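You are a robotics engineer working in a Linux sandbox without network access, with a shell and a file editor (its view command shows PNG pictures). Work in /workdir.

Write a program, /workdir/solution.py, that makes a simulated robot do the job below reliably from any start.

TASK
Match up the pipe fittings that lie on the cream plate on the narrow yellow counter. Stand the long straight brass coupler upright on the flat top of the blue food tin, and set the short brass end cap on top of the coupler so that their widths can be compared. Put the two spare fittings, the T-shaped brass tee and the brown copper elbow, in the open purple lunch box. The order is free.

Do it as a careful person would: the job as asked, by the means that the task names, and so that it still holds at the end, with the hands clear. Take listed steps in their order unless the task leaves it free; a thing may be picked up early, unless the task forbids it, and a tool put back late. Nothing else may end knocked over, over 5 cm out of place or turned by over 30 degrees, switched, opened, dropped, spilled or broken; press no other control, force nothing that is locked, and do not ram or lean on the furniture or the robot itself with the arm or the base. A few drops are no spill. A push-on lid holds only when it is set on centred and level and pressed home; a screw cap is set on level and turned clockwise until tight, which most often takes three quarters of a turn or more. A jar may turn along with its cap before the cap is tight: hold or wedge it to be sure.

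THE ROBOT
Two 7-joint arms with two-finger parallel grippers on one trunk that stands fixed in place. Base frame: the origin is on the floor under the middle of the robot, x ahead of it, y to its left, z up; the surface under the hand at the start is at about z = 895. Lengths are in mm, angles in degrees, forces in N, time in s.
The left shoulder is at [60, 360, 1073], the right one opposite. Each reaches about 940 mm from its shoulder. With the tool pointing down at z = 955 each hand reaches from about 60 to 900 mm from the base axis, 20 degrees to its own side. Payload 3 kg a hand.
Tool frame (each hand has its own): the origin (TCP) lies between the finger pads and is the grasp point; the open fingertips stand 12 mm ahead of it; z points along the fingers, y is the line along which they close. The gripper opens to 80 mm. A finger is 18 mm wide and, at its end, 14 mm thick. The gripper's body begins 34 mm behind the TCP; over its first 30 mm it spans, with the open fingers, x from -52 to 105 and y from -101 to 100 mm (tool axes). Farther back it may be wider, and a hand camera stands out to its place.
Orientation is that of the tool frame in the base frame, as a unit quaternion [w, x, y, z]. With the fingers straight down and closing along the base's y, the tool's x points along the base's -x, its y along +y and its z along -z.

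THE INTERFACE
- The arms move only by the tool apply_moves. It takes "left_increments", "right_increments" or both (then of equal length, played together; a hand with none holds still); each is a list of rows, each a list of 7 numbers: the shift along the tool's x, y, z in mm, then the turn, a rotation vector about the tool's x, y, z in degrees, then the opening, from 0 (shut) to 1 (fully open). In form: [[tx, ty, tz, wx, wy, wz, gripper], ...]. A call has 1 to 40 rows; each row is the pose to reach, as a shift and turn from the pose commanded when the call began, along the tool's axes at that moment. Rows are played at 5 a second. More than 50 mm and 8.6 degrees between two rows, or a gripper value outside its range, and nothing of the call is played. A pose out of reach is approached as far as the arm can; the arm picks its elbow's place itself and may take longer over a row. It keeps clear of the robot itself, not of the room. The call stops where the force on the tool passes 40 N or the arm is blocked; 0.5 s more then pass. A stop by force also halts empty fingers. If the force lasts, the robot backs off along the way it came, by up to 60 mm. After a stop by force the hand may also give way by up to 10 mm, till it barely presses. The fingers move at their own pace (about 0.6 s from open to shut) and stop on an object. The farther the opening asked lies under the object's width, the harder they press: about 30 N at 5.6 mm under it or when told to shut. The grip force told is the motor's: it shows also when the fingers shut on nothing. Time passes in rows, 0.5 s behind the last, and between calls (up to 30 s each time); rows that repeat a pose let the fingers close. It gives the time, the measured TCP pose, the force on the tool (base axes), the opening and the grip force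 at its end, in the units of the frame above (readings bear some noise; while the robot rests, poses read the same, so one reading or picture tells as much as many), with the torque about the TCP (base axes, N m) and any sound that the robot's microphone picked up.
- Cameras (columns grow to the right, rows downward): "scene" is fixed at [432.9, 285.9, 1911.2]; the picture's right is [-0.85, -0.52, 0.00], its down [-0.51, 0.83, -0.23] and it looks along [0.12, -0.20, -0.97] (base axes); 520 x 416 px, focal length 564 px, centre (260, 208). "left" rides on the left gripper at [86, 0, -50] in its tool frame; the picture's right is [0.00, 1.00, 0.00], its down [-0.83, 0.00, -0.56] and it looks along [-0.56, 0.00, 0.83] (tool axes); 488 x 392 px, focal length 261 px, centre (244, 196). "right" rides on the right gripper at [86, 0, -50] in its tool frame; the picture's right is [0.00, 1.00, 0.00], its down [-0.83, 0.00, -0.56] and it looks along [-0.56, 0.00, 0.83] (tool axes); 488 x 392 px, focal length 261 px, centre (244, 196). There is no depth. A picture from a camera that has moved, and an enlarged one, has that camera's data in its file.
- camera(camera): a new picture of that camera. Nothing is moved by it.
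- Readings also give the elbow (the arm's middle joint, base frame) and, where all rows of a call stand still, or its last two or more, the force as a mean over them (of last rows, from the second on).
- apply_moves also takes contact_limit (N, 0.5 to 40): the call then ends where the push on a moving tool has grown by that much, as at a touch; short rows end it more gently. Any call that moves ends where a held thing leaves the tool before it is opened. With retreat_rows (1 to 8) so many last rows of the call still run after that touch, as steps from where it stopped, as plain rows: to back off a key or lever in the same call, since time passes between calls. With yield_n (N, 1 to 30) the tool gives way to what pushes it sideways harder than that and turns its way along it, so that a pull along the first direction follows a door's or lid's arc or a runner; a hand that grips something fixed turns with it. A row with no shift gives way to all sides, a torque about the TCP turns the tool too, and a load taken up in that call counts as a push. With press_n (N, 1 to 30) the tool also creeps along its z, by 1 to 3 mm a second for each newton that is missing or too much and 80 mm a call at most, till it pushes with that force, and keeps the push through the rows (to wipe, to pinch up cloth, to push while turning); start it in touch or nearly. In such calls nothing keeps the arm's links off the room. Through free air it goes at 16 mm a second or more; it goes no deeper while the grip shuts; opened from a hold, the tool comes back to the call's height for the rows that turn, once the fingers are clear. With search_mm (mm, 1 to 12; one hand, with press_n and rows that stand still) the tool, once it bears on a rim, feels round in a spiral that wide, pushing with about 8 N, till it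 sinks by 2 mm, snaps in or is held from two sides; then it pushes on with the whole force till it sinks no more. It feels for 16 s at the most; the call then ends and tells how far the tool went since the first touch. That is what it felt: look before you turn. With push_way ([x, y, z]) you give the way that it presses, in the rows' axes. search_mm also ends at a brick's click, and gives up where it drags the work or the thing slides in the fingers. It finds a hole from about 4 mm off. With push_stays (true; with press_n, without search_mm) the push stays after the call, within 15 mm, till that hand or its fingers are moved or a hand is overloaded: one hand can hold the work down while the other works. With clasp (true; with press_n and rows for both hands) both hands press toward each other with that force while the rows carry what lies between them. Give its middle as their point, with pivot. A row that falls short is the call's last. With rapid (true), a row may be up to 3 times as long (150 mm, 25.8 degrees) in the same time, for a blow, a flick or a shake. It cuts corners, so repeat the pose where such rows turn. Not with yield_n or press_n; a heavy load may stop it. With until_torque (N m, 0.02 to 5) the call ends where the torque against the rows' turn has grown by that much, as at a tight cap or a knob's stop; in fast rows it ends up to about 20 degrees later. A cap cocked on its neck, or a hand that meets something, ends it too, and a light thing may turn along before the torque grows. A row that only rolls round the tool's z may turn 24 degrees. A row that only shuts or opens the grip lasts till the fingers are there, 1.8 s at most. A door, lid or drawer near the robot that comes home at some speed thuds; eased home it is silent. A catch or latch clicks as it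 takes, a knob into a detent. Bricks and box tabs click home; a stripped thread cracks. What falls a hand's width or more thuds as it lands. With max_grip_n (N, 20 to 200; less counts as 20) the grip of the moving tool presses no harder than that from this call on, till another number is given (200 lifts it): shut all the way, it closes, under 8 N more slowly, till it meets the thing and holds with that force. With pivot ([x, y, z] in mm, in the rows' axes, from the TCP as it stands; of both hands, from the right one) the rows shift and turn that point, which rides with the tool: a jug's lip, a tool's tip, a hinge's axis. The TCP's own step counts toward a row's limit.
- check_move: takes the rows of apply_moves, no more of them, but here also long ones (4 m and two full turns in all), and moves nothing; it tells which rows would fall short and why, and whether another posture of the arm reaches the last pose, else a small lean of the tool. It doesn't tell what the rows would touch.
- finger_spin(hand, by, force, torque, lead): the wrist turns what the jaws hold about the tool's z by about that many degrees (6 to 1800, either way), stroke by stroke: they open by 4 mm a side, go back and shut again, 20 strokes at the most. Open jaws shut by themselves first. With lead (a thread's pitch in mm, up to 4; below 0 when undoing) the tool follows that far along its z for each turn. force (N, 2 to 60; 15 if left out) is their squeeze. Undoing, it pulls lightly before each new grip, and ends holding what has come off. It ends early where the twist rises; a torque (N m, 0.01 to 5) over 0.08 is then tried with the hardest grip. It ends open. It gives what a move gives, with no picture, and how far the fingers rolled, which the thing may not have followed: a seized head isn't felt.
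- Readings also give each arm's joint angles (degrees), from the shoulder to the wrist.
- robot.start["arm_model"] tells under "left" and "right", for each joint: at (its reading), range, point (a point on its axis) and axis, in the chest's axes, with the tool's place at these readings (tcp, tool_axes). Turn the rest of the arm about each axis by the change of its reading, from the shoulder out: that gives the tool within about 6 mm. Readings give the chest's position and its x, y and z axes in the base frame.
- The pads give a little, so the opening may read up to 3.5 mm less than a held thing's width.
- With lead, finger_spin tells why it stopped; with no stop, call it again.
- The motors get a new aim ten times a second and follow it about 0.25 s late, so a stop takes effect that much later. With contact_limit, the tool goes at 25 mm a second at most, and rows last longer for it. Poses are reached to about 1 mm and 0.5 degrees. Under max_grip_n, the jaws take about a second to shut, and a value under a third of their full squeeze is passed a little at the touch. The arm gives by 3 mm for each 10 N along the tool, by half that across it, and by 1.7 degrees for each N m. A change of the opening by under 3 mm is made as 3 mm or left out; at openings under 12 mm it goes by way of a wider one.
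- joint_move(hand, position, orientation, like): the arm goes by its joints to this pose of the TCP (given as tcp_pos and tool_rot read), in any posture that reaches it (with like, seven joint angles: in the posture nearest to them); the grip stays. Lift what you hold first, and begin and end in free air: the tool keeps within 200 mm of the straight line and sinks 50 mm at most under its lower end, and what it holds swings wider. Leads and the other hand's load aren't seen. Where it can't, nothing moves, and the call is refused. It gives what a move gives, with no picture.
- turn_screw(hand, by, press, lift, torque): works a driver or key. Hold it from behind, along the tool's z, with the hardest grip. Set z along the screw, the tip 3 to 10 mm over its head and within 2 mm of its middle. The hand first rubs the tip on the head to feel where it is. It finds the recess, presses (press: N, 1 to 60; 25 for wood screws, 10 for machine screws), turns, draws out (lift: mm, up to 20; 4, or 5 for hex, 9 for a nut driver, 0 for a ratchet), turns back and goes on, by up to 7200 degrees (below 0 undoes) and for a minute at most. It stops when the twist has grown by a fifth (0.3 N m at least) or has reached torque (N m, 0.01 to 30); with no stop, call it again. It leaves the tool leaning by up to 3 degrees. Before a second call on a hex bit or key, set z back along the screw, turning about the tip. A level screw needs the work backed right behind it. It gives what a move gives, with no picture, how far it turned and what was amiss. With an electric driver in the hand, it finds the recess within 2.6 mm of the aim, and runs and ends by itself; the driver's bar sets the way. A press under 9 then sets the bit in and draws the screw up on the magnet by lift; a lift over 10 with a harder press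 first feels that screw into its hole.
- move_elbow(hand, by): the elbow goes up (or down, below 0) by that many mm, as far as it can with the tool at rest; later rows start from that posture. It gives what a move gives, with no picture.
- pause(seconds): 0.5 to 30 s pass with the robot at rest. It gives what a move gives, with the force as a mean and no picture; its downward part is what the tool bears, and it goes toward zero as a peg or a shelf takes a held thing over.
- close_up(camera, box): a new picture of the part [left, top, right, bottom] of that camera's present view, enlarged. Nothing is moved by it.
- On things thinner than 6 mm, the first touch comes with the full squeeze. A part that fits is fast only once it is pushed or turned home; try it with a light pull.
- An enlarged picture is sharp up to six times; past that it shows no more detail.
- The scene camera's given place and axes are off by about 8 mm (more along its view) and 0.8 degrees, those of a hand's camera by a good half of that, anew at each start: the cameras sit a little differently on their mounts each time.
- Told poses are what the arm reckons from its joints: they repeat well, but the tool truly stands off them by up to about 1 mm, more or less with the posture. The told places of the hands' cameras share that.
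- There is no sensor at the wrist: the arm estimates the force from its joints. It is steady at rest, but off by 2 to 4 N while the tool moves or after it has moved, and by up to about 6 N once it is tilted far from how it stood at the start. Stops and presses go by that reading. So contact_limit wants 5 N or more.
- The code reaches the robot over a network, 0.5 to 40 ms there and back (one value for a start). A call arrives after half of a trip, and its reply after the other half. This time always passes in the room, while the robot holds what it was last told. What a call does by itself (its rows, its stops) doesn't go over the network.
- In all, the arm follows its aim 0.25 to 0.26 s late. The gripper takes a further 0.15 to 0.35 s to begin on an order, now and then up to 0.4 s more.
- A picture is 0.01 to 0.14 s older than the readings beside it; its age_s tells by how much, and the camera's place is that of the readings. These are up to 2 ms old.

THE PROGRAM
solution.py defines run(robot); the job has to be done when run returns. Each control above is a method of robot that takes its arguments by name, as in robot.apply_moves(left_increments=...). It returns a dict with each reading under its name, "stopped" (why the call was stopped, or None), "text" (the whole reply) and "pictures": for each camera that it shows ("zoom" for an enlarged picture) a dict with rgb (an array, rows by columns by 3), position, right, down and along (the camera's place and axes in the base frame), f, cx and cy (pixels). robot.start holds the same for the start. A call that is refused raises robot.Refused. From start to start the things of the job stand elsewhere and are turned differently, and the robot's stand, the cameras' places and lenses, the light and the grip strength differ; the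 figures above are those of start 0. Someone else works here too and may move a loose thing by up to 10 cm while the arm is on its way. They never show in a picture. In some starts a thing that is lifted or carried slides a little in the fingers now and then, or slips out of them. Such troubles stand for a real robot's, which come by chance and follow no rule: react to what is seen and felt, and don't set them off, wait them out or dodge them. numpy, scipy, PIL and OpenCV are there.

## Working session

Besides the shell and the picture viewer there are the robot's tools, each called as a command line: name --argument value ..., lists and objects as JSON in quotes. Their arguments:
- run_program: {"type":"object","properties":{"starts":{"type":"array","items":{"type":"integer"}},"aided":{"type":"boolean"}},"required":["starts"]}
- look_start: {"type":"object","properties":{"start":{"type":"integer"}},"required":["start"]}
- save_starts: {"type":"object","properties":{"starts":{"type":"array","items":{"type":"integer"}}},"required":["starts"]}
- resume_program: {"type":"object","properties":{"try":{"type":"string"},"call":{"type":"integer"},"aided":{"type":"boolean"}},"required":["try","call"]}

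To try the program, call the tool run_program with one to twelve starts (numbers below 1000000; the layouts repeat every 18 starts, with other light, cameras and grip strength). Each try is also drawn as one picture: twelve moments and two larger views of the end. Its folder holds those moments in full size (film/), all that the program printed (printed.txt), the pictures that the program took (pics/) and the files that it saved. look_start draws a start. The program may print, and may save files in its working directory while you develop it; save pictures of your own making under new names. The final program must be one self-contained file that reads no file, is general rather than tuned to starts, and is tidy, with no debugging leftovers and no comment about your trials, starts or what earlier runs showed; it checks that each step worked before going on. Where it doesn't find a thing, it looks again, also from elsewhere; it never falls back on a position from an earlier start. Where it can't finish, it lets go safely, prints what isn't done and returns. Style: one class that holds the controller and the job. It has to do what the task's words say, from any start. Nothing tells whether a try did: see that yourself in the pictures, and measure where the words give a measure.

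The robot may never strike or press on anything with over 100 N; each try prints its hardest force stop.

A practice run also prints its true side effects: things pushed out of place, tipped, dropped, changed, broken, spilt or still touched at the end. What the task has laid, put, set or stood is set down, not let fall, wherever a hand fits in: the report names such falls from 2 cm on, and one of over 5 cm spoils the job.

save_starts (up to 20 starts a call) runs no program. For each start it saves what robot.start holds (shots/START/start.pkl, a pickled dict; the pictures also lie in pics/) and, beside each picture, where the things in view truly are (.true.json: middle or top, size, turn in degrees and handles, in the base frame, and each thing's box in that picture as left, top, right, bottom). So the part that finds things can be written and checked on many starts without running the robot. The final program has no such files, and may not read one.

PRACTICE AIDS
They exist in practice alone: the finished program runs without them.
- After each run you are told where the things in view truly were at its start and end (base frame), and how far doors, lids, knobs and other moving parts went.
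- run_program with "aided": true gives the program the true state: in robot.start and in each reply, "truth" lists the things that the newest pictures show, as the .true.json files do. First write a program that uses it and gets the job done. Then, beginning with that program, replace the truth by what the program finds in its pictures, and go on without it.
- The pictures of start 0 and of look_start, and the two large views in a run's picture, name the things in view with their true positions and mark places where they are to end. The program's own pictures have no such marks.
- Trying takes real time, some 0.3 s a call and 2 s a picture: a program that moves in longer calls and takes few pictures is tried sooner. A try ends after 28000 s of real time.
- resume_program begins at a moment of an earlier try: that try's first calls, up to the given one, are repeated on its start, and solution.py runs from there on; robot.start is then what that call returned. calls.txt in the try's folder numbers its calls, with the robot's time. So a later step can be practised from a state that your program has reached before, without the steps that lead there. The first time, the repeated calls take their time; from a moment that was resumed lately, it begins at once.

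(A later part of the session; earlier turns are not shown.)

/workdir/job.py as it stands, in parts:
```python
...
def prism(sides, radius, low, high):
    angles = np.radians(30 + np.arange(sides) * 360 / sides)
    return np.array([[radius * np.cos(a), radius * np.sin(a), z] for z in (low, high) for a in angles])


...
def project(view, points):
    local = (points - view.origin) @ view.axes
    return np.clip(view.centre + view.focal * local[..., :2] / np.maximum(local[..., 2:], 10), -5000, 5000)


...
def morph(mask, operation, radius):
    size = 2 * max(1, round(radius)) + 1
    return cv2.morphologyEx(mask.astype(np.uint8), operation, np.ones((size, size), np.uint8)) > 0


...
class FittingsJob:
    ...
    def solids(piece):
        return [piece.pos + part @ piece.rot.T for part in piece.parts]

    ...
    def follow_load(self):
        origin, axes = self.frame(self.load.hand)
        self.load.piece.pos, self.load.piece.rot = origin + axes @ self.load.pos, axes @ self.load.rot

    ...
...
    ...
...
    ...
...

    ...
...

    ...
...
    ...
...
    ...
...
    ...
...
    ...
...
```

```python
            raise RuntimeError(f"the arm was stopped: {self.reading['stopped']}")

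    def withdraw(self, hand):
        self.move(hand, raised(self.pose(hand), 35), step=15)

    def within_bounds(self, hand, pose):
        """The pose, drawn back as far as the doors and the arm's reach demand."""
        front = (pose[:3] + BODY @ tool_axes(pose).T)[:, 0].max()
        pose = pose - [max(0, front - (self.back + DOOR_GAP - 15)), 0, 0, 0, 0]
        while self.reach(hand, pose) > FULL_REACH - 10 and pose[0] > MAP_X[0]:
            pose = pose - [3, 0, 0, 0, 0]
        return pose

    def clear_height(self, hand, path, gap):
        """For each pose, the lowest z at which the hand and its load keep that gap to all under them."""
        load = self.load if self.load and self.load.hand == hand else None
        relief = self.relief(without=load and load.piece)
        openings = {self.reading[hand + "_opening"], max(self.opening[hand], self.reading[hand + "_opening"])}
        heights = []
        for pose in path:
            axes = tool_axes(pose)
            room = min(self.headroom(relief, pose[:3], axes, opening) for opening in openings)
            if load:
                shape = load.pos + np.vstack(load.piece.parts) @ load.rot.T
                room = min(room, self.gap(relief.wide, pose[:3] + shape @ axes.T))
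            heights.append(pose[2] - room + gap)
        return np.array(heights)

    def travel(self, hand, pose, gap=20, opening=None):
        """Go straight to a pose if the way is clear, else up, across and down."""
        start = self.pose(hand)
        line = [start, *self.subdivide([start, pose], 8, 4)]
        if opening is not None:
            self.opening[hand] = opening
        needed = self.clear_height(hand, line, gap)
        heights = np.array(line)[:, 2]
        shortfall = needed - heights
        if np.linalg.norm((pose - start)[:2]) < 12 and shortfall.max() <= max(0, shortfall[0], shortfall[-1]) + 1:
            self.carry(hand, pose)
            return
        if shortfall.max() > 0:
            heights[:] = max(needed.max(), min(start[2], pose[2]))
            heights = np.maximum(heights, np.array(line)[:, 2])
        way = [self.within_bounds(hand, np.r_[step[:2], z, step[3:]]) for step, z in zip(line, heights)]
        if way[0][2] > start[2] + 2:
            self.carry(hand, way[0])
        self.carry(hand, *way[4:-1:4], way[-1])
        if np.linalg.norm(self.pose(hand) - pose) > 2:
            self.carry(hand, pose, step=25)

    @staticmethod
    def parking(hand):
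        return np.array([480, 310 * SIDES[hand], 1200, 0, 15], float)

    def park(self, hand):
        if not self.is_at(hand, self.parking(hand)):
            start = self.pose(hand)
            self.travel(hand, self.within_bounds(hand, raised(start, max(0, 1090 - start[2]))))
            self.travel(hand, self.parking(hand), gap=30)

    def use(self, hand):
        self.park(self.other(hand))

    # ------------------------------------------------------------------------------------------ looking

    def read_camera(self, hand):
        """A hand's camera in the tool frame."""
        picture = self.robot.start["pictures"][hand]
        origin, axes = self.frame(hand)
        return Record(origin=(picture["position"] - origin) @ axes, size=np.array(picture["rgb"].shape[1::-1]),
                      axes=axes.T @ np.c_[picture["right"], picture["down"], picture["along"]],
                      focal=picture["f"], centre=np.array([picture["cx"], picture["cy"]]), error=np.zeros(4))

    @staticmethod
    def corrected(camera, error):
        """A camera's data put right by a shift along its axes and a roll."""
        return Record(**{**vars(camera), "origin": camera.origin + camera.axes @ error[:3],
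                         "axes": camera.axes @ turn(Z, error[3])})

    def calibrate(self, hand):
        """Find how a camera sits on its mount from where it shows the open fingers' dark pads."""
        camera = self.cameras[hand]
        bright = self.look(hand).rgb.max(2)
        pads = (PAD_CENTRE + self.reading[hand + "_opening"] / 2 * Y) * np.array([[1, -1, 1], [1, 1, 1]])
        pixels, areas = [], []
        for corner in np.maximum(project(camera, pads).astype(int) - [55, 62], 0):
            patch = cv2.resize(bright[corner[1]:corner[1] + 124, corner[0]:corner[0] + 110], None, fx=3, fy=3)
            low, high = np.percentile(patch, [6, 55])
            dark = morph(patch < low + 0.42 * (high - low), cv2.MORPH_CLOSE, 2).astype(np.uint8)
            dark = cv2.morphologyEx(dark, cv2.MORPH_OPEN, cv2.getStructuringElement(cv2.MORPH_ELLIPSE, (21, 21)))
            found = blobs(dark, 1000)
            if not found:
                return False
            moments = cv2.moments(found[0])
            pixels.append(corner + (np.array([moments["m10"], moments["m01"]]) / moments["m00"] + 0.5) / 3)
            areas.append(moments["m00"] / 9)
        error = least_squares(lambda e: (project(self.corrected(camera, e), pads) - pixels).ravel(), np.zeros(4)).x
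        areas = np.array(areas) * (self.pixel_size(self.corrected(camera, error), pads[0])) ** 2
        if abs(areas / PAD_AREA - 1).max() > 0.17 or abs(error[:3]).max() > 20 or abs(error[3]) > 2:
            return False
        camera.error = error
        return True

    @staticmethod
    def pixel_size(view, point):
        return max((point - view.origin) @ view.axes[:, 2], 10) / view.focal

    def look(self, hand, points=None, radius=0):
        """A picture from a hand's camera; with points, enlarged to show them and that much round them."""
        camera = self.cameras[hand]
        origin, axes = self.frame(hand)
        if points is None:
            picture = self.robot.camera(camera=hand)["pictures"][hand]
        else:
            true, local = self.corrected(camera, camera.error), (np.array(points) - origin) @ axes
            margins = np.array([[radius / self.pixel_size(true, point)] for point in local])
            low = np.clip((project(true, local) - margins).min(0), 0, camera.size - 60)
            high = np.clip((project(true, local) + margins).max(0), low + 60, camera.size)
            picture = self.robot.close_up(camera=hand, box=np.r_[low, high].astype(int).tolist())["pictures"]["zoom"]
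        view = self.corrected(Record(
            origin=np.array(picture["position"]), axes=np.c_[picture["right"], picture["down"], picture["along"]],
            focal=picture["f"], centre=np.array([picture["cx"], picture["cy"]]),
            rgb=cv2.GaussianBlur(picture["rgb"].astype(np.float32), (0, 0), 0.8)), camera.error)
        solids = [origin + part @ axes.T for part in self.fingers(self.reading[hand + "_opening"])]
        view.fingers = morph(self.silhouette(view, solids + [np.vstack([a[a[:, 2] > a[:, 2].mean()], b])
                                                             for a, b in (solids[:2], solids[2:])]), cv2.MORPH_DILATE, 2)
        return view

    @staticmethod
    def silhouette(view, solids):
        return fill([project(view, points) for points in solids], view.rgb.shape)

    @staticmethod
    def shown(view, points):
        """The share of the points that falls inside the picture."""
        pixels = project(view, points)
        return ((pixels > 0) & (pixels < view.rgb.shape[1::-1])).all(-1).mean()

    def observe(self, hand, points, radius, holders=True):
        """Bring all that this hand sees up to date, the fittings from a close-up of the points; give what was seen."""
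        seen = self.find_holders(self.look(hand)) if holders else []
        view = self.look(hand, points, radius)
        self.mark_metal(view)
        if self.load:
            self.find_load(view)
        return seen + self.find_pieces(view)

    def locate(self, thing, hand="right"):
        """Look for a thing where it was last, then round there from other sides, then all along the counter."""
        for point, radius, yaw in self.search_order(thing):
            if self.load:
                looker = self.load.hand
            else:
                looker = hand if SIDES[hand] * point[1] > -130 else self.other(hand)
            self.use(looker)
            back, up = (25, 80) if radius < 70 else (50, 185)
            pose = np.r_[point + turn(Z, yaw) @ [-back, 0, up], yaw, 12]
            pose[1] = np.clip(pose[1], 110 - self.ends[-1], self.ends[1] - 110)
            pose = self.within_bounds(looker, pose)
            pose[2] = max(pose[2], self.clear_height(looker, [pose], 25)[0])
            self.travel(looker, self.within_bounds(looker, pose), gap=25 if self.load else 20)
            if thing in self.observe(looker, [point] + ([self.load.piece.pos] if self.load else []), radius):
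                return
        thing.pos = None
        raise RuntimeError(f"the {thing.name} is not to be found")

    def search_order(self, thing):
        """Points to look at, how much to take in round them, and the hand's yaw for it."""
        middle = self.back - COUNTER_DEPTH / 2 if np.isfinite(self.back) else 650
        last = thing.pos
        if last is not None:
            if thing in self.pieces:
                yield self.resting(thing, last, thing.rot)[0], 45, 0
            elif thing is not self.plate:
                yield last + 15 * Z, 45, 0
            for yaw in (0, 35, -35):
                yield np.array([middle, last[1], COUNTER_TOP + 10]), 110, yaw
        for holder in (self.plate, self.box, self.tin):
            if holder.pos is not None and holder is not thing and thing in self.pieces:
                yield np.append(holder.pos[:2], COUNTER_TOP + 10), 110, 0
        for y in sorted(range(-420, 421, 120), key=lambda y: abs(y - (0 if last is None else last[1]))):
            if -self.ends[-1] < y < self.ends[1]:
                yield np.array([middle, y, COUNTER_TOP + 10]), 120, 0

    # ------------------------------------------------------------------------------------------ the counter and the holders

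    def find_counter(self, view, side):
        """Find the dark line at the back of the counter, and how far the counter is free on this side."""
        xs, ys = np.arange(520.0, 900), view.origin[1] + np.arange(-300.0, 300, 2)
        grid = np.stack(np.broadcast_arrays(xs[:, None], ys, COUNTER_TOP), -1)
        red, green, blue = np.moveaxis(sample(view, view.rgb, grid), -1, 0)
        yellow = (green > 0.72 * red) & (green < 1.02 * red) & (blue < 0.78 * green)
        profile = np.percentile(red, 40, axis=1)
        rows = np.flatnonzero(yellow.mean(1) > 0.4)
        if len(rows) < 100:
            return
        dark = np.flatnonzero(profile < 0.45 * np.median(profile[rows[:150]]))
        dark = dark[dark > rows[0] + COUNTER_DEPTH / 2]
        if len(dark) == 0:
            return
        self.back = min(self.back, xs[dark[0]])
        inside = (xs > self.back - COUNTER_DEPTH + 20) & (xs < self.back - 20)
        solids = self.box_solids(self.box.pos, self.box.yaw) if self.box.pos is not None else []
        solids += [prism(24, radius, COUNTER_TOP, top) + holder.pos * [1, 1, 0] for holder, radius, top in
                   ((self.plate, PLATE_RADIUS, PLATE_RIM), (self.tin, TIN_RADIUS, TIN_TOP)) if holder.pos is not None]
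        known = morph(self.silhouette(view, [np.vstack(solids[:2])] + solids[2:] if self.box.pos is not None else solids),
                      cv2.MORPH_DILATE, 8) | view.fingers
        foreign = ~yellow & (sample(view, (~known).astype(np.float32), grid) > 0.5)
        blocked = np.convolve(foreign[inside].mean(0) > 0.25, np.ones(8), "valid") == 8
        outermost = max([side * holder.pos[1] for holder in (self.plate, self.tin, self.box) if holder.pos is not None]
                        + [side * view.origin[1]])
        starts = side * (ys[:len(blocked)] if side > 0 else ys[7:])[blocked]
        self.ends[side] = min(starts[starts > outermost], default=np.inf)

    def find_holders(self, view):
        """Update the plate, the tin and the box from a whole picture; give those that it shows."""
        hidden = view.fingers
        if self.load:
            hidden = hidden | self.silhouette(view, self.solids(self.load.piece))
        seen = []
        for holder, finder, size in ((self.plate, self.find_plate, PLATE_RADIUS), (self.tin, self.find_tin, TIN_RADIUS),
                                     (self.box, self.find_box, BOX_HALF[1])):
            pos = finder(view, hidden)
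            if pos is None:
                continue
            if holder.pos is not None and np.linalg.norm(pos - holder.pos) > 8:
                for piece in self.pieces:
                    if piece.pos is not None and np.linalg.norm((piece.pos - holder.pos)[:2]) < size:
                        piece.pos, piece.seen = piece.pos + pos - holder.pos, -1
                if self.load:
                    self.follow_load()
            holder.pos = pos
            seen.append(holder)
        return seen

    def find_plate(self, view, hidden):
        """The plate, by the thin dark line on its rim."""
        red = view.rgb[..., 0]
        lines = 1 - red / (cv2.morphologyEx(red, cv2.MORPH_CLOSE, np.ones((9, 9))) + 5)
        bluish = cv2.dilate((view.rgb[..., 2] > 0.8 * red).astype(np.uint8), np.ones((3, 3))) > 0
        lines = cv2.GaussianBlur(np.where(bluish & ~hidden, np.clip(lines - 0.1, 0, 0.3) / 0.3, 0), (0, 0), 1)
        grid = np.stack(np.broadcast_arrays(np.arange(440.0, 900, 2)[:, None], np.arange(-450.0, 450, 2), PLATE_RIM), -1)
        size = int(PLATE_RADIUS / 2) + 3
        template = cv2.circle(np.zeros((2 * size + 1,) * 2, np.float32), (size, size), round(PLATE_RADIUS / 2), 1, 2)
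        votes = cv2.filter2D(sample(view, lines, grid), -1, template, borderType=cv2.BORDER_CONSTANT)
        ring = prism(120, PLATE_RADIUS, 0, 0)[None, :120]
        start = grid[np.unravel_index(votes.argmax(), votes.shape)][:2]
        best = descend(lambda xy: -sample(view, lines, ring + [*xy, PLATE_RIM]).mean(), start, 2).x
        if (sample(view, lines, ring + [*best, PLATE_RIM]) > 0.25).mean() < 0.5:
            return None
        return np.append(best, PLATE_PROFILE[1][0])

    def find_tin(self, view, hidden):
        """The tin, by the two blue bands of its label."""
        red, green, blue = np.moveaxis(view.rgb, -1, 0)
        mask = morph((blue > 1.2 * green) & (blue > 1.7 * red) & (green > red) & (blue > 25), cv2.MORPH_OPEN, 1)
        sections = [(prism(24, TIN_RADIUS, low, high), is_blue) for low, high, is_blue in TIN_BANDS]

        def bands(xy):
            drawn = np.zeros_like(mask)
            for points, is_blue in sections:
                drawn[self.silhouette(view, [points + [*xy, 0]])] = is_blue
            return drawn & ~hidden

        starts = [cast(view, blob.mean(0), z)[:2] for blob in blobs(mask, 60)[:2] for z in (905, 965)]
        starts += [] if self.tin.pos is None or not starts else [self.tin.pos[:2]]
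        fits = [descend(lambda xy: (bands(xy) ^ mask).sum(), start, 8)
                for start in sorted(starts, key=lambda xy: (bands(xy) ^ mask).sum())[:2]]
        if not fits:
            return None
        best = min(fits, key=lambda fit: fit.fun).x
        drawn = bands(best)
        if (drawn & mask).sum() < max(200, 0.6 * drawn.sum()) or self.shown(view, sections[1][0] + [*best, 0]) < 0.8:
            return None
        return np.append(best, TIN_TOP)

    @staticmethod
    def box_solids(pos, yaw):
        """The outlines of the box's rim and foot."""
        return [ring @ turn(Z, yaw).T + [pos[0], pos[1], 0] for ring in
                (rounded_rectangle(BOX_HALF, 20, BOX_RIM), rounded_rectangle(BOX_FLOOR_HALF + 3, 15, COUNTER_TOP))]

    def find_box(self, view, hidden):
        """The box, by its purple opening; its outer wall mirrors the counter and may show in any colour."""
        red, green, blue = np.moveaxis(view.rgb, -1, 0)
        purple = (blue > 1.6 * green) & (red > 1.25 * green) & (blue > 0.9 * red) & (blue > 12)
        patches = blobs(morph(purple, cv2.MORPH_OPEN, 2), 400)
        if not patches:
            return None
        mask = fill([np.vstack([p for p in patches if cv2.contourArea(p) > 0.05 * cv2.contourArea(patches[0])]) + 0.5],
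                    purple.shape)

        def misfit(pose):
            rim, foot = self.box_solids(pose, pose[2])
            opening, whole = self.silhouette(view, [rim]), self.silhouette(view, [np.vstack([rim, foot])])
            return (opening & ~mask & ~hidden).sum() + (mask & ~whole).sum()

        starts = [np.append(cast(view, centroid(mask), BOX_RIM - 8)[:2], yaw) for yaw in range(-90, 90, 20)]
        starts += [] if self.box.pos is None else [np.append(self.box.pos[:2], self.box.yaw)]
        best = min((descend(misfit, start, 8) for start in sorted(starts, key=misfit)[:3]), key=lambda fit: fit.fun)
        if best.fun > 0.1 * mask.sum() or self.shown(view, self.box_solids(best.x, best.x[2])[0]) < 0.6:
            return None
        self.box.yaw = best.x[2]
        return np.append(best.x[:2], BOX_FLOOR)

    # ------------------------------------------------------------------------------------------ the fittings

    @staticmethod
    def mark_metal(view):
        """Add to a view which pixels are surely or maybe brass or copper, and the outline of the sure ones."""
        red, green, blue = np.moveaxis(view.rgb, -1, 0)
        sure = morph((blue < 0.24 * red) & (green < 0.83 * red) & (red > 28), cv2.MORPH_OPEN, 2)
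        outlines = blobs(morph(sure, cv2.MORPH_CLOSE, 2), 120)
        view.metal = cv2.drawContours(np.zeros(sure.shape, np.uint8), outlines, -1, 1, cv2.FILLED) > 0
        view.metallic = view.metal | ((blue < 0.45 * red) & (green < 0.8 * red)) | ((blue < 0.8 * red) & (green < 0.5 * red))
        view.outline = np.zeros((0, 2))
        if outlines:
            points = np.vstack(outlines)[::3]
            points = points[((points > 6) & (points < np.array(sure.shape[::-1]) - 7)).all(1)]
            soft = cv2.GaussianBlur(view.metal.astype(np.float32), (0, 0), 2.5)
            inward = np.dstack([cv2.Sobel(soft, -1, 1, 0), cv2.Sobel(soft, -1, 0, 1)])[points[:, 1], points[:, 0]]
            inward /= np.linalg.norm(inward, axis=1, keepdims=True) + 1e-9
            edges = np.sqrt((cv2.Sobel(view.rgb, -1, 1, 0) ** 2 + cv2.Sobel(view.rgb, -1, 0, 1) ** 2).sum(2))
            probes = (points[:, None] - np.arange(-2, 5, 0.25)[:, None] * inward[:, None]).astype(np.float32)
            if len(points):
                sharpest = cv2.remap(edges, probes[..., 0], probes[..., 1], cv2.INTER_CUBIC).argmax(1)
                view.outline = probes[np.arange(len(points)), sharpest] + 0.5

    def fit(self, view, piece, pos, rot, others, axes, spread):
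        """The pose near this one that best suits the outline, where `spread` tells how far it may shift and turn."""
        size = self.pixel_size(view, pos)
        free = view.outline[~others[tuple(view.outline[:, ::-1].astype(int).T)]]

        def posed(change):
            return Record(parts=piece.parts, pos=pos + axes @ change[:3], rot=turn(axes @ change[3:], 1) @ rot)

        def gaps(change, points):
            return size * signed_distance([project(view, part) for part in self.solids(posed(change))], points)

        change = np.zeros(6)
        for tolerance in (2.0, 0.5):
            points = free[abs(gaps(change, free)) < 3 + 2.5 * tolerance]
            if len(points) < 15:
                break
            weight = np.sqrt(30 / len(points))
            change = least_squares(
                lambda c: np.r_[weight * soften(gaps(c, points) / tolerance), 1.5 * soften(c / spread)],
                change, x_scale=[1, 1, 1, 4, 4, 4], ftol=1e-3, max_nfev=20).x
        result = posed(change)
        result.misfit = self.misfit(view, piece, result, others)
        return result

    def misfit(self, view, piece, pose, others):
        """The share of a fitting's silhouette at this pose on which it and the picture disagree."""
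        solids = self.solids(pose)
        drawn = self.silhouette(view, solids)
        own = drawn & view.metal & ~others
        if self.shown(view, np.vstack(solids)) < 0.75 or own.sum() < max(100, 0.25 * drawn.sum()):
            return np.inf
        red, green = view.rgb[own][:, :2].T
        lit = red >= np.median(red)
        if (np.median(green[lit] / red[lit]) < 0.6) != piece.copper:
            return np.inf
        excused = view.metallic | view.fingers | others
        if piece.mark is not None:
            excused = excused | self.silhouette(view, [pose.pos + sign * piece.mark @ pose.rot.T for sign in (1, -1)])
        if self.box.pos is not None and self.box_margin(*pose.pos[:2]) > 0 and pose.pos[2] < BOX_RIM:
            excused = excused | ~self.silhouette(view, self.box_solids(self.box.pos, self.box.yaw)[:1])
        border = morph(drawn, cv2.MORPH_DILATE, 4 / self.pixel_size(view, pose.pos)) & ~morph(drawn, cv2.MORPH_DILATE, 1)
        return ((drawn & ~excused).sum() + (border & view.metal & ~others).sum()) / drawn.sum()

    def covered(self, view, pieces):
        """The pixels that these fittings take up, with a small margin."""
        mask = np.zeros(view.metal.shape, bool)
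        for piece in pieces:
            if self.shown(view, np.vstack(self.solids(piece))) > 0:
                drawn = self.silhouette(view, self.solids(piece))
                mask |= morph(drawn, cv2.MORPH_DILATE, 1.5 / self.pixel_size(view, piece.pos))
        return mask

    def find_pieces(self, view):
        """Update the fittings that rest in this view, first where they were and then anywhere; give those seen."""
        held = [self.load.piece] if self.load else []
        resting = [piece for piece in self.pieces if piece not in held]
        seen = []
        for piece in resting:
            if piece.pos is not None and self.shown(view, np.vstack(self.solids(piece))) > 0.6:
                others = self.covered(view, [other for other in self.pieces if other is not piece and other.pos is not None])
                found = self.fit_resting(view, piece, piece.pos, piece.rot, others)
                if found.misfit < 0.14:
                    self.accept(view, piece, found)
                    seen.append(piece)
        others = self.covered(view, seen + held)
        for outline in blobs(morph(view.metal & ~others, cv2.MORPH_OPEN, 3), 300)[:6]:
            if outline.min() < 2 or (outline.max(0) > np.array(view.metal.shape[::-1]) - 3).any():
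                continue
            blob = cv2.drawContours(np.zeros(view.metal.shape, np.uint8), [outline], -1, 1, cv2.FILLED) > 0
            guesses = [(found, piece) for piece in resting if piece not in seen
                       for found in self.recognise(view, piece, blob, others)]
            found, piece = min(guesses, key=lambda guess: guess[0].misfit, default=(None, None))
            if found and found.misfit < 0.1:
                self.accept(view, piece, found)
                seen.append(piece)
        return seen

    def fit_resting(self, view, piece, pos, rot, others):
        return self.fit(view, piece, *self.resting(piece, pos, rot), others, np.eye(3), np.array([20, 20, 1, 2, 2, 60]))

    def recognise(self, view, piece, blob, others):
        """Fits of a fitting to a patch of metal, one for each way and height in which it could rest there."""
        pixel = centroid(blob)
        coupler = self.things["coupler"]
        levels = [PLATE_PROFILE[1][0], TIN_TOP] + ([self.extent(coupler)[1]] if self.is_done(coupler) else [])
        for up, level in itertools.product(piece.rests, levels):
            upright = align(up, Z)
            height = level + self.rest_height(piece, upright)
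            centre = cast(view, pixel, height)
            if abs(self.resting(piece, centre, upright)[0][2] - height) > 22 or centre[0] > self.back + DOOR_GAP:
                continue
            starts = []
            for yaw in range(0, 360, 20):
                pose = Record(parts=piece.parts, pos=centre, rot=turn(Z, yaw) @ upright)
                drawn = self.silhouette(view, self.solids(pose))
                if drawn.any():
                    pose.pos = cast(view, 2 * pixel - centroid(drawn), height)
                    drawn = self.silhouette(view, self.solids(pose))
                    starts.append(((drawn & blob).sum() / (drawn | blob).sum(), pose))
            overlap, pose = max(starts, key=lambda start: start[0], default=(0, None))
            if overlap > 0.6:
                yield self.fit_resting(view, piece, pose.pos, pose.rot, others)

    def accept(self, view, piece, found):
        """Take over a fitted pose, turned end for end if the dark disc tells so."""
        piece.pos, piece.rot, piece.seen = found.pos, found.rot, self.handlings
        if piece.mark is not None:
            toward = view.origin - piece.pos
            facing = piece.rot[:, 2] @ toward / np.linalg.norm(toward)
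            disc = piece.pos + np.sign(facing) * (piece.mark * [0.6, 0.6, 1]) @ piece.rot.T
            red, _, blue = sample(view, view.rgb, disc[None])[0].T
            if abs(facing) > 0.35 and (np.median(blue / (red + 1)) > 0.5) != (facing > 0):
                piece.rot = piece.rot @ turn(X, 180)

    def possible_holds(self):
        """The load's poses in the tool frame at which the pads lie flat on a grip that suits the opening."""
        opening = self.reading[self.load.hand + "_opening"]
        holds = []
        for way in self.load.piece.grips:
            axis = self.load.rot @ way.axis
            if abs(axis[1]) > 0.8 and -2 < way.width - opening < 4:
                rot = align(axis, np.sign(axis[1]) * Y) @ self.load.rot
                if not any(np.allclose(rot, other, atol=0.02) for _, _, other in holds):
                    pos = self.load.pos * [1, 0, 1] - (rot @ way.point)[1] * Y
                    holds.append((abs(way.width - 0.5 - opening), pos, rot))
        return [(pos, rot) for _, pos, rot in sorted(holds, key=lambda hold: hold[0])]

    def find_load(self, view):
        """Update how the load sits in the fingers, where it may have slid or turned."""
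        piece = self.load.piece
        origin, axes = self.frame(self.load.hand)
        others = self.covered(view, [other for other in self.pieces if other is not piece and other.pos is not None])
        others &= ~morph(self.silhouette(view, self.solids(piece)), cv2.MORPH_ERODE, 8)
        fits = [self.fit(view, piece, origin + axes @ pos - slide * Z, axes @ rot, others, axes,
                         np.array([2, 0.7, 5, 2, 6, 2]))
                for pos, rot in self.possible_holds() or [(self.load.pos, self.load.rot)] for slide in (0, 7)]
        best = min(fits, key=lambda found: found.misfit)
        if best.misfit < 0.14:
            self.load.pos, self.load.rot = (best.pos - origin) @ axes, axes.T @ best.rot
            self.follow_load()

    def bite(self):
        """How far the fingertips reach down past the load's top."""
        origin, axes = self.frame(self.load.hand)
        return self.extent(self.load.piece)[1] - (origin + PAD @ axes.T)[:, 2].min()


def run(robot):
    FittingsJob(robot).run()
```

```text
New file created successfully at /workdir/job.py
```

```bash
cd /workdir && cat > exp/offline.py <<'E'
import sys,pickle,time,numpy as np,cv2
sys.path.insert(0,'/workdir')
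import job as J
from scipy.spatial.transform import Rotation as Rot
np.set_printoptions(suppress=True,precision=1,linewidth=200)
N={'coupler':'pipe coupler','cap':'pipe cap','tee':'pipe tee','elbow':'pipe elbow','tin':'food tin','box':'lunch box','plate':'enamel plate'}
class Fake:
    class Refused(Exception): pass
    def __init__(s,start): s.start=start
    def camera(s,camera): return {'pictures':{camera:s.pic}}
    def close_up(s,camera,box): return {'pictures':{'zoom':s.pic}}
    def check_move(s,**k): return {'text':'ok'}
def load(j,o):
    j.robot.pic=o['pic']; h=o['cam']; p,R=o['pose']; q=Rot.from_matrix(R).as_quat()
    j.reading=dict(j.reading); j.reading[h+'_tcp_pos']=p; j.reading[h+'_tool_rot']=[q[3],*q[:3]]; j.reading[h+'_opening']=o['op']
    return j.look(h)
def err(t,T):
    c=np.array(T[N[t.name]]['centre']); e=t.pos-c
    if t.name in('tin','plate'): return np.r_[e[:2],0]
    if t.name=='box': return np.r_[e[:2],(t.yaw-T[N[t.name]]['yaw']+90)%180-90]
    per=60 if t.name in('cap','coupler') else 360
    yaw=np.degrees(np.arctan2(t.rot[1,0],t.rot[0,0]))
    return np.r_[e,(yaw-T[N[t.name]]['yaw']+per/2)%per-per/2,np.degrees(np.arccos(np.clip(t.rot[2,2],-1,1)))-T[N[t.name]]['tilt']]
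if __name__=='__main__':
  S={}; tm={}
  for s in map(int,sys.argv[1:]):
    out=pickle.load(open(f'/workdir/runs/006_start{s}/out.pkl','rb')); j=J.FittingsJob(Fake(pickle.load(open(f'/workdir/shots/{s}/start.pkl','rb'))))
    cal=set(); mis=[]
    m0=j.misfit
    def mf(*a):
        r=m0(*a); mis.append((a[1].name,round(float(r),3))); return r
    j.misfit=mf
    for k,o in enumerate(out[:-1]):
        T=o['truth']; h=o['cam']; tag=o['tag']; mis.clear()
        if tag in('fl','fr'): continue
        v=load(j,o)
        if h not in cal:
            if j.calibrate(h): cal.add(h)
            else: print(s,'nocal')
            v=load(j,o)
        held=o['held'] if tag!='left' else None
        if held and not j.load:
            pc=[p for p in j.pieces if N[p.name]==held][0]; p,R=o['pose']
            j.load=J.Record(hand=h,piece=pc,pos=(pc.pos-p)@R,rot=R.T@pc.rot); hs=j.possible_holds()
            if not hs: print(s,k,'no holds',o['op'])
            else: j.load.pos,j.load.rot=hs[0]
        if j.load and not held:
            pc=j.load.piece; j.load=None; pc.pos=pc.pos*0+np.array(T[N[pc.name]]['centre'])+[1.5,-1,1]
        if j.load: j.follow_load()
        t0=time.time()
        if tag in('survey','overfull'):
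            seen=j.find_holders(v); j.back=T['enamel plate']['centre'][0]+106
        else:
            j.mark_metal(v); seen=[]
            if j.load:
                j.find_load(v); e=err(j.load.piece,T); b=min(m for n,m in mis); S.setdefault((j.load.piece.name,'held '+tag),[]).append(np.r_[e,min(b,9)*100])
                mis.clear()
            seen=j.find_pieces(v)
            for p in j.pieces:
                if p not in seen and p.pos is not None and not(j.load and j.load.piece is p) and j.shown(v,np.vstack(j.solids(p)))>.9: print(s,k,tag,'missed',p.name,mis[:5])
        tm.setdefault(tag,[]).append(time.time()-t0)
        for t in seen:
            e=err(t,T); m=[m for n,m in mis if n==t.name]
            S.setdefault((t.name,tag),[]).append(np.r_[e,min(m)*100] if m else e)
            if np.abs(e[:3]).max()>5: print(s,k,tag,t.name,'ERR',e,m[:4])
  for k in sorted(S):
    a=np.array(S[k]); print(k,len(a),'mean',a.mean(0),'max',np.abs(a).max(0))
  print({k:round(np.mean(v),2) for k,v in tm.items()})
E
cd exp && time python3 offline.py 6 7 8 9 10 11 12 13 14 15 16 17 2>&1 | cut -c1-200 | tail -120
```

```text
16 nocal
16 22 plate coupler ERR [10.4  4.2 -4.7 -4.7  2.5] [0.046]
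16 22 plate cap ERR [ 6.7  5.6 -5.2 -0.6  0.8] [0.031]
16 nocal
16 25 pre coupler ERR [ 1.2  6.1  1.1 -0.4  0.1] [0.025]
16 nocal
16 26 pre2 coupler ERR [ 1.4  5.6 -1.   0.3  0.1] [0.026]
16 nocal
16 nocal
16 nocal
16 nocal
16 nocal
16 nocal
16 32 left missed coupler [('coupler', inf)]
16 nocal
16 nocal
16 34 pre cap ERR [  6.4   1.2  -3.1  -1.2 179.7] [0.025]
16 nocal
16 35 pre2 cap ERR [  5.6   1.9  -1.5  -1.2 179.5] [0.03]
16 nocal
16 nocal
16 nocal
16 nocal
16 39 over missed coupler [('coupler', inf)]
16 nocal
16 40 low missed coupler [('coupler', inf)]
16 nocal
16 41 left missed coupler [('coupler', inf), ('cap', 0.03), ('elbow', inf), ('elbow', inf), ('elbow', inf)]
17 nocal
17 nocal
17 1 plate cap ERR [-0.5 -1.5 -5.2 -0.6  1. ] [0.362, 0.373, 0.081, 0.129]
17 nocal
17 nocal
17 nocal
17 6 gripped elbow ERR [21.4 -2.8 -4.8 17.7  3.3] [0.043]
17 nocal
17 7 lifted missed elbow [('coupler', 0.066), ('elbow', inf)]
17 nocal
17 nocal
17 nocal
17 nocal
17 nocal
17 nocal
17 nocal
17 nocal
17 nocal
17 nocal
17 nocal
17 nocal
17 nocal
17 20 left elbow ERR [ 2.5 -2.  -5.7  0.5  0.4] [0.008]
17 nocal
17 nocal
17 nocal
17 25 pre coupler ERR [-0.5 -6.3  1.1 -0.1  0.2] [0.03]
17 nocal
17 26 pre2 coupler ERR [-0.9 -5.9  1.4 -0.   0.2] [0.028]
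17 nocal
17 nocal
17 nocal
17 nocal
17 nocal
17 nocal
17 32 left missed coupler [('coupler', inf)]
17 nocal
17 nocal
17 nocal
17 nocal
17 nocal
17 nocal
17 nocal
17 39 over missed coupler [('coupler', inf)]
17 nocal
17 40 low missed coupler [('coupler', inf)]
17 nocal
17 41 left missed coupler [('coupler', inf), ('cap', 0.046), ('elbow', inf), ('elbow', inf)]
17 41 left cap ERR [-6.1 -4.4  2.2 -1.2  0.5] [0.046]
('box', 'overfull') 21 mean [ 1.3 -0.6  0.2] max [8.9 6.8 2.1]
('cap', 'held gripped') 12 mean [  0.4  -1.4  -0.8   0.5 163.3   4.3] max [  7.7   8.9   8.1   3.3 175.6  19. ]
('cap', 'held lifted') 12 mean [  0.2  -1.4  -1.6  -2.  170.9   2.8] max [  7.4   8.9   8.9  27.8 178.7  11.2]
('cap', 'held low') 12 mean [  1.2  -1.   -2.   -1.8 171.    2.4] max [  8.3   7.7   8.4  26.4 179.4   9.9]
('cap', 'held over') 12 mean [  1.1  -1.2  -1.5  -2.  171.    2.7] max [  9.    8.6   9.1  26.7 178.9  10.9]
('cap', 'left') 9 mean [-1.2 -0.8  1.2 -2.8 71.7  2.8] max [  6.1   6.4   8.   26.5 179.9   5.1]
('cap', 'plate') 24 mean [ 1.6 -0.2 -3.6 -1.1 35.2  5.6] max [  9.8   5.8   6.1   8.2 179.8  11.1]
('cap', 'pre') 12 mean [  1.3  -1.6  -2.8  -0.3 172.1   3.8] max [  8.9   8.6   8.9   5.  179.9  11.6]
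('cap', 'pre2') 12 mean [  1.1  -1.5  -2.4  -1.2 172.1   4. ] max [  9.2   8.9   9.4   6.3 179.7  12.2]
('coupler', 'held gripped') 12 mean [ 1.5 -0.2 -2.1  2.7  5.1  5.4] max [ 8.6  6.6 11.7 30.  13.3  9.3]
('coupler', 'held lifted') 12 mean [ 1.2 -0.4 -1.7  0.1  5.6  4.9] max [ 6.   6.7  9.4 29.8 16.1 10.8]
('coupler', 'held low') 12 mean [ 1.4 -1.1 -2.1 -2.4  5.9  4.6] max [ 9.3  7.  11.4 29.9 11.2  8.5]
('coupler', 'held over') 12 mean [ 1.3 -1.1 -1.9 -2.5  5.2  4.3] max [ 9.7  6.5 12.5 30.  11.3  8. ]
('coupler', 'left') 4 mean [ 2.5 -0.  -1.3 -1.9  0.5  7.6] max [ 6.2  0.6  6.9  7.   0.7 11.7]
('coupler', 'lifted') 10 mean [ 1.8  0.2 -0.3 -0.9  0.9  5.3] max [8.9 5.4 4.5 1.8 1.6 9.5]
('coupler', 'low') 2 mean [ 3.5 -0.2  0.7 -3.3  0.8  4.8] max [7.6 0.2 1.4 6.6 1.3 8.9]
('coupler', 'over') 2 mean [ 2.1  0.3 -2.7 -0.2  0.3  2.2] max [4.1 0.9 6.6 0.4 0.5 3.5]
('coupler', 'plate') 23 mean [ 3.7 -0.5 -3.8 -2.2  2.1  6.3] max [11.1  7.5  6.8  6.5  4.1 12.7]
('coupler', 'pre') 12 mean [ 0.4 -0.8  0.4 -0.   0.2  2.6] max [4.9 6.4 6.4 0.6 0.4 4. ]
('coupler', 'pre2') 12 mean [ 0.5 -1.  -0.1  0.7  0.2  2.7] max [5.  6.3 7.  3.3 0.4 3.8]
('elbow', 'gripped') 12 mean [17.7  0.  -3.8 15.   3.2  3.1] max [31.5  5.8  5.1 36.5  8.8  5.3]
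('elbow', 'held gripped') 12 mean [-0.9 -0.3 -0.1  0.1  1.3  9.9] max [ 6.9  4.4  4.8  2.5 10.  16.4]
('elbow', 'held lifted') 12 mean [-0.4 -0.1 -0.   0.6  0.5  3.8] max [ 7.5  3.5  4.2  1.4  1.7 10.6]
('elbow', 'held low') 12 mean [ 4.1 -0.1 -2.1  0.4  1.4 80.6] max [ 14.1   3.5   8.8   1.4   5.4 900. ]
('elbow', 'held over') 12 mean [ 0.3  0.2 -0.1  0.5  1.4  3.5] max [ 7.8  3.8  3.8  1.5  5.2 11.9]
('elbow', 'left') 12 mean [ 5.   0.3 -5.3  2.4  0.3  2.1] max [12.1  4.1 11.3 10.3  0.7  4.9]
('elbow', 'plate') 12 mean [ 2.7 -1.4 -3.7  0.7  0.4  1. ] max [8.  6.1 5.  2.1 0.7 2.9]
('elbow', 'pre') 24 mean [-0.4 -0.2 -1.3 -1.   0.6  4.4] max [ 8.4  4.4  5.   6.1  1.5 11. ]
('elbow', 'pre2') 24 mean [ 0.9 -0.1 -0.9  1.   0.5  5.2] max [7.1 4.4 5.1 4.9 1.1 9.4]
('plate', 'survey') 4 mean [ 3.2 -0.8  0. ] max [3.6 2.  0. ]
('tee', 'held gripped') 12 mean [-0.8 -0.2 -0.3 -0.4  2.1  5.4] max [8.4 3.5 4.1 2.3 7.  9.1]
('tee', 'held lifted') 12 mean [-0.4 -0.1 -0.1 -0.4  2.5  4.4] max [7.7 4.2 3.8 1.3 8.8 6.1]
('tee', 'held low') 12 mean [ 1.  -0.2 -0.9 -0.2  8.9  7.1] max [ 6.5  3.5  4.2  1.2 21.  26.8]
('tee', 'held over') 12 mean [ 0.  -0.1 -0.5  0.2  4.8  2.3] max [ 7.5  3.7  4.4  1.3 14.   4.1]
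('tee', 'left') 17 mean [  7.8 -29.5  -2.1  -0.2   5.8   4.6] max [ 79.2 509.9   8.3   2.3  90.2   9.7]
('tee', 'low') 2 mean [ 3.3  1.1 -1.1 -0.6  1.6  3.1] max [8.7 4.3 1.6 1.5 2.4 5.1]
('tee', 'over') 3 mean [ 7.5  2.1 -5.3 -0.5  1.4  1.7] max [11.5  4.8  9.3  1.7  1.8  2.3]
('tee', 'plate') 12 mean [ 1.3 -1.4 -3.1 -0.8  0.3  4.3] max [7.2 6.4 5.5 1.1 0.6 7.3]
('tee', 'pre') 12 mean [ 0.7 -0.7 -1.4 -0.4  0.3  5. ] max [6.7 4.3 5.3 0.7 0.5 8.4]
('tee', 'pre2') 12 mean [ 0.3 -0.6 -1.  -0.4  0.3  5.2] max [7.7 4.2 5.  0.9 0.7 8.7]
('tin', 'overfull') 4 mean [0.9 0.4 0. ] max [2.1 1.3 0. ]
('tin', 'survey') 4 mean [0.2 3.7 0. ] max [ 5.7 11.1  0. ]
{'survey': np.float64(0.07), 'plate': np.float64(0.3), 'pre': np.float64(0.02), 'pre2': np.float64(0.03), 'gripped': np.float64(0.07), 'lifted': np.float64(0.06), 'overfull': np.float64(0.05), 'over':
real	0m36.405s
user	0m36.344s
sys	0m0.552s
```

```bash
cd /workdir/exp && cat > dbg1.py <<'E'
from offline import *
ims=[]
for s in (6,8,10,13,16,17):
    out=pickle.load(open(f'/workdir/runs/006_start{s}/out.pkl','rb')); j=J.FittingsJob(Fake(pickle.load(open(f'/workdir/shots/{s}/start.pkl','rb'))))
    o=out[0]; v=load(j,o); T=o['truth']; red=v.rgb[...,0]
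    lines = 1 - red / (cv2.morphologyEx(red, cv2.MORPH_CLOSE, np.ones((9, 9))) + 5)
    m=lines>.3; m[200:]=0
    print(s,'line px',np.median(v.rgb[m],0),np.percentile(v.rgb[m][:,2]/v.rgb[m][:,0],[10,50,90]).round(2)*100,end=' ')
    ims.append(np.clip(lines*400,0,255).astype(np.uint8))
    o=[o for o in out if o['tag']=='pre2'][-1]; v=load(j,o); c=np.array(o['truth']['pipe cap']['centre'])+[0,0,9]; u=J.project(v,c).astype(int); print('disc',v.rgb[u[1],u[0]],end=' ')
    o=[o for o in out if o['tag']=='overfull'][2]; v=load(j,o); c=np.array(o['truth']['food tin']['centre'])
    print('band',[v.rgb[tuple(J.project(v,np.array([c[0]-33,c[1],z])).astype(int)[::-1])] for z in (920,980)])
    red, green, blue = np.moveaxis(v.rgb, -1, 0)
    mask = J.morph((blue > 1.2 * green) & (blue > 1.7 * red) & (green > red) & (blue > 25), cv2.MORPH_OPEN, 1)
    drawn=np.zeros_like(mask)
    for lo,hi,b in J.TIN_BANDS: drawn[j.silhouette(v,[J.prism(24,33,lo,hi)+[*c[:2],0]])]=b
    ims.append((mask*128+drawn*64+v.rgb[...,1]/4).astype(np.uint8))
cv2.imwrite('../pics/z.png',np.vstack([np.hstack(ims[k:k+4]) for k in (0,4,8)]))
E
python3 dbg1.py
```

```text
6 line px [50.7 48.8 41.9] [ 48.  78. 548.] disc [48.5 31.4  3.2] band [array([12. , 45.6, 91.7], dtype=float32), array([  9.8,  54.4, 111. ], dtype=float32)]
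8 line px [49.9 47.  46.6] [  52.   90. 1614.] disc [27.2 17.9  3.5] band [array([ 23.7,  58.7, 113.6], dtype=float32), array([ 15.9,  67.2, 134.6], dtype=float32)]
10 line px [52.4 51.8 49.5] [ 58.  92. 766.] disc [14.2 10.5  3.4] band [array([ 42.8,  79.4, 136.3], dtype=float32), array([ 10.7,  73.3, 152.8], dtype=float32)]
13 line px [37.2 34.9 49.8] [  46.  101. 3785.] disc [17.8 10.7  4. ] band [array([24.1, 44.6, 86.6], dtype=float32), array([ 40.2,  61.6, 107.1], dtype=float32)]
16 line px [50.7 44.6 37.1] [ 44.  83. 132.] disc [22.  14.   5.9] band [array([ 6.1, 42.3, 94.6], dtype=float32), array([  4.6,  48.7, 108.8], dtype=float32)]
17 line px [58.1 55.1 44.6] [ 49.  82. 101.] disc [23.1 15.9  3.2] band [array([ 72.7, 102.6, 157.7], dtype=float32), array([ 12. ,  73.6, 150.8], dtype=float32)]
```

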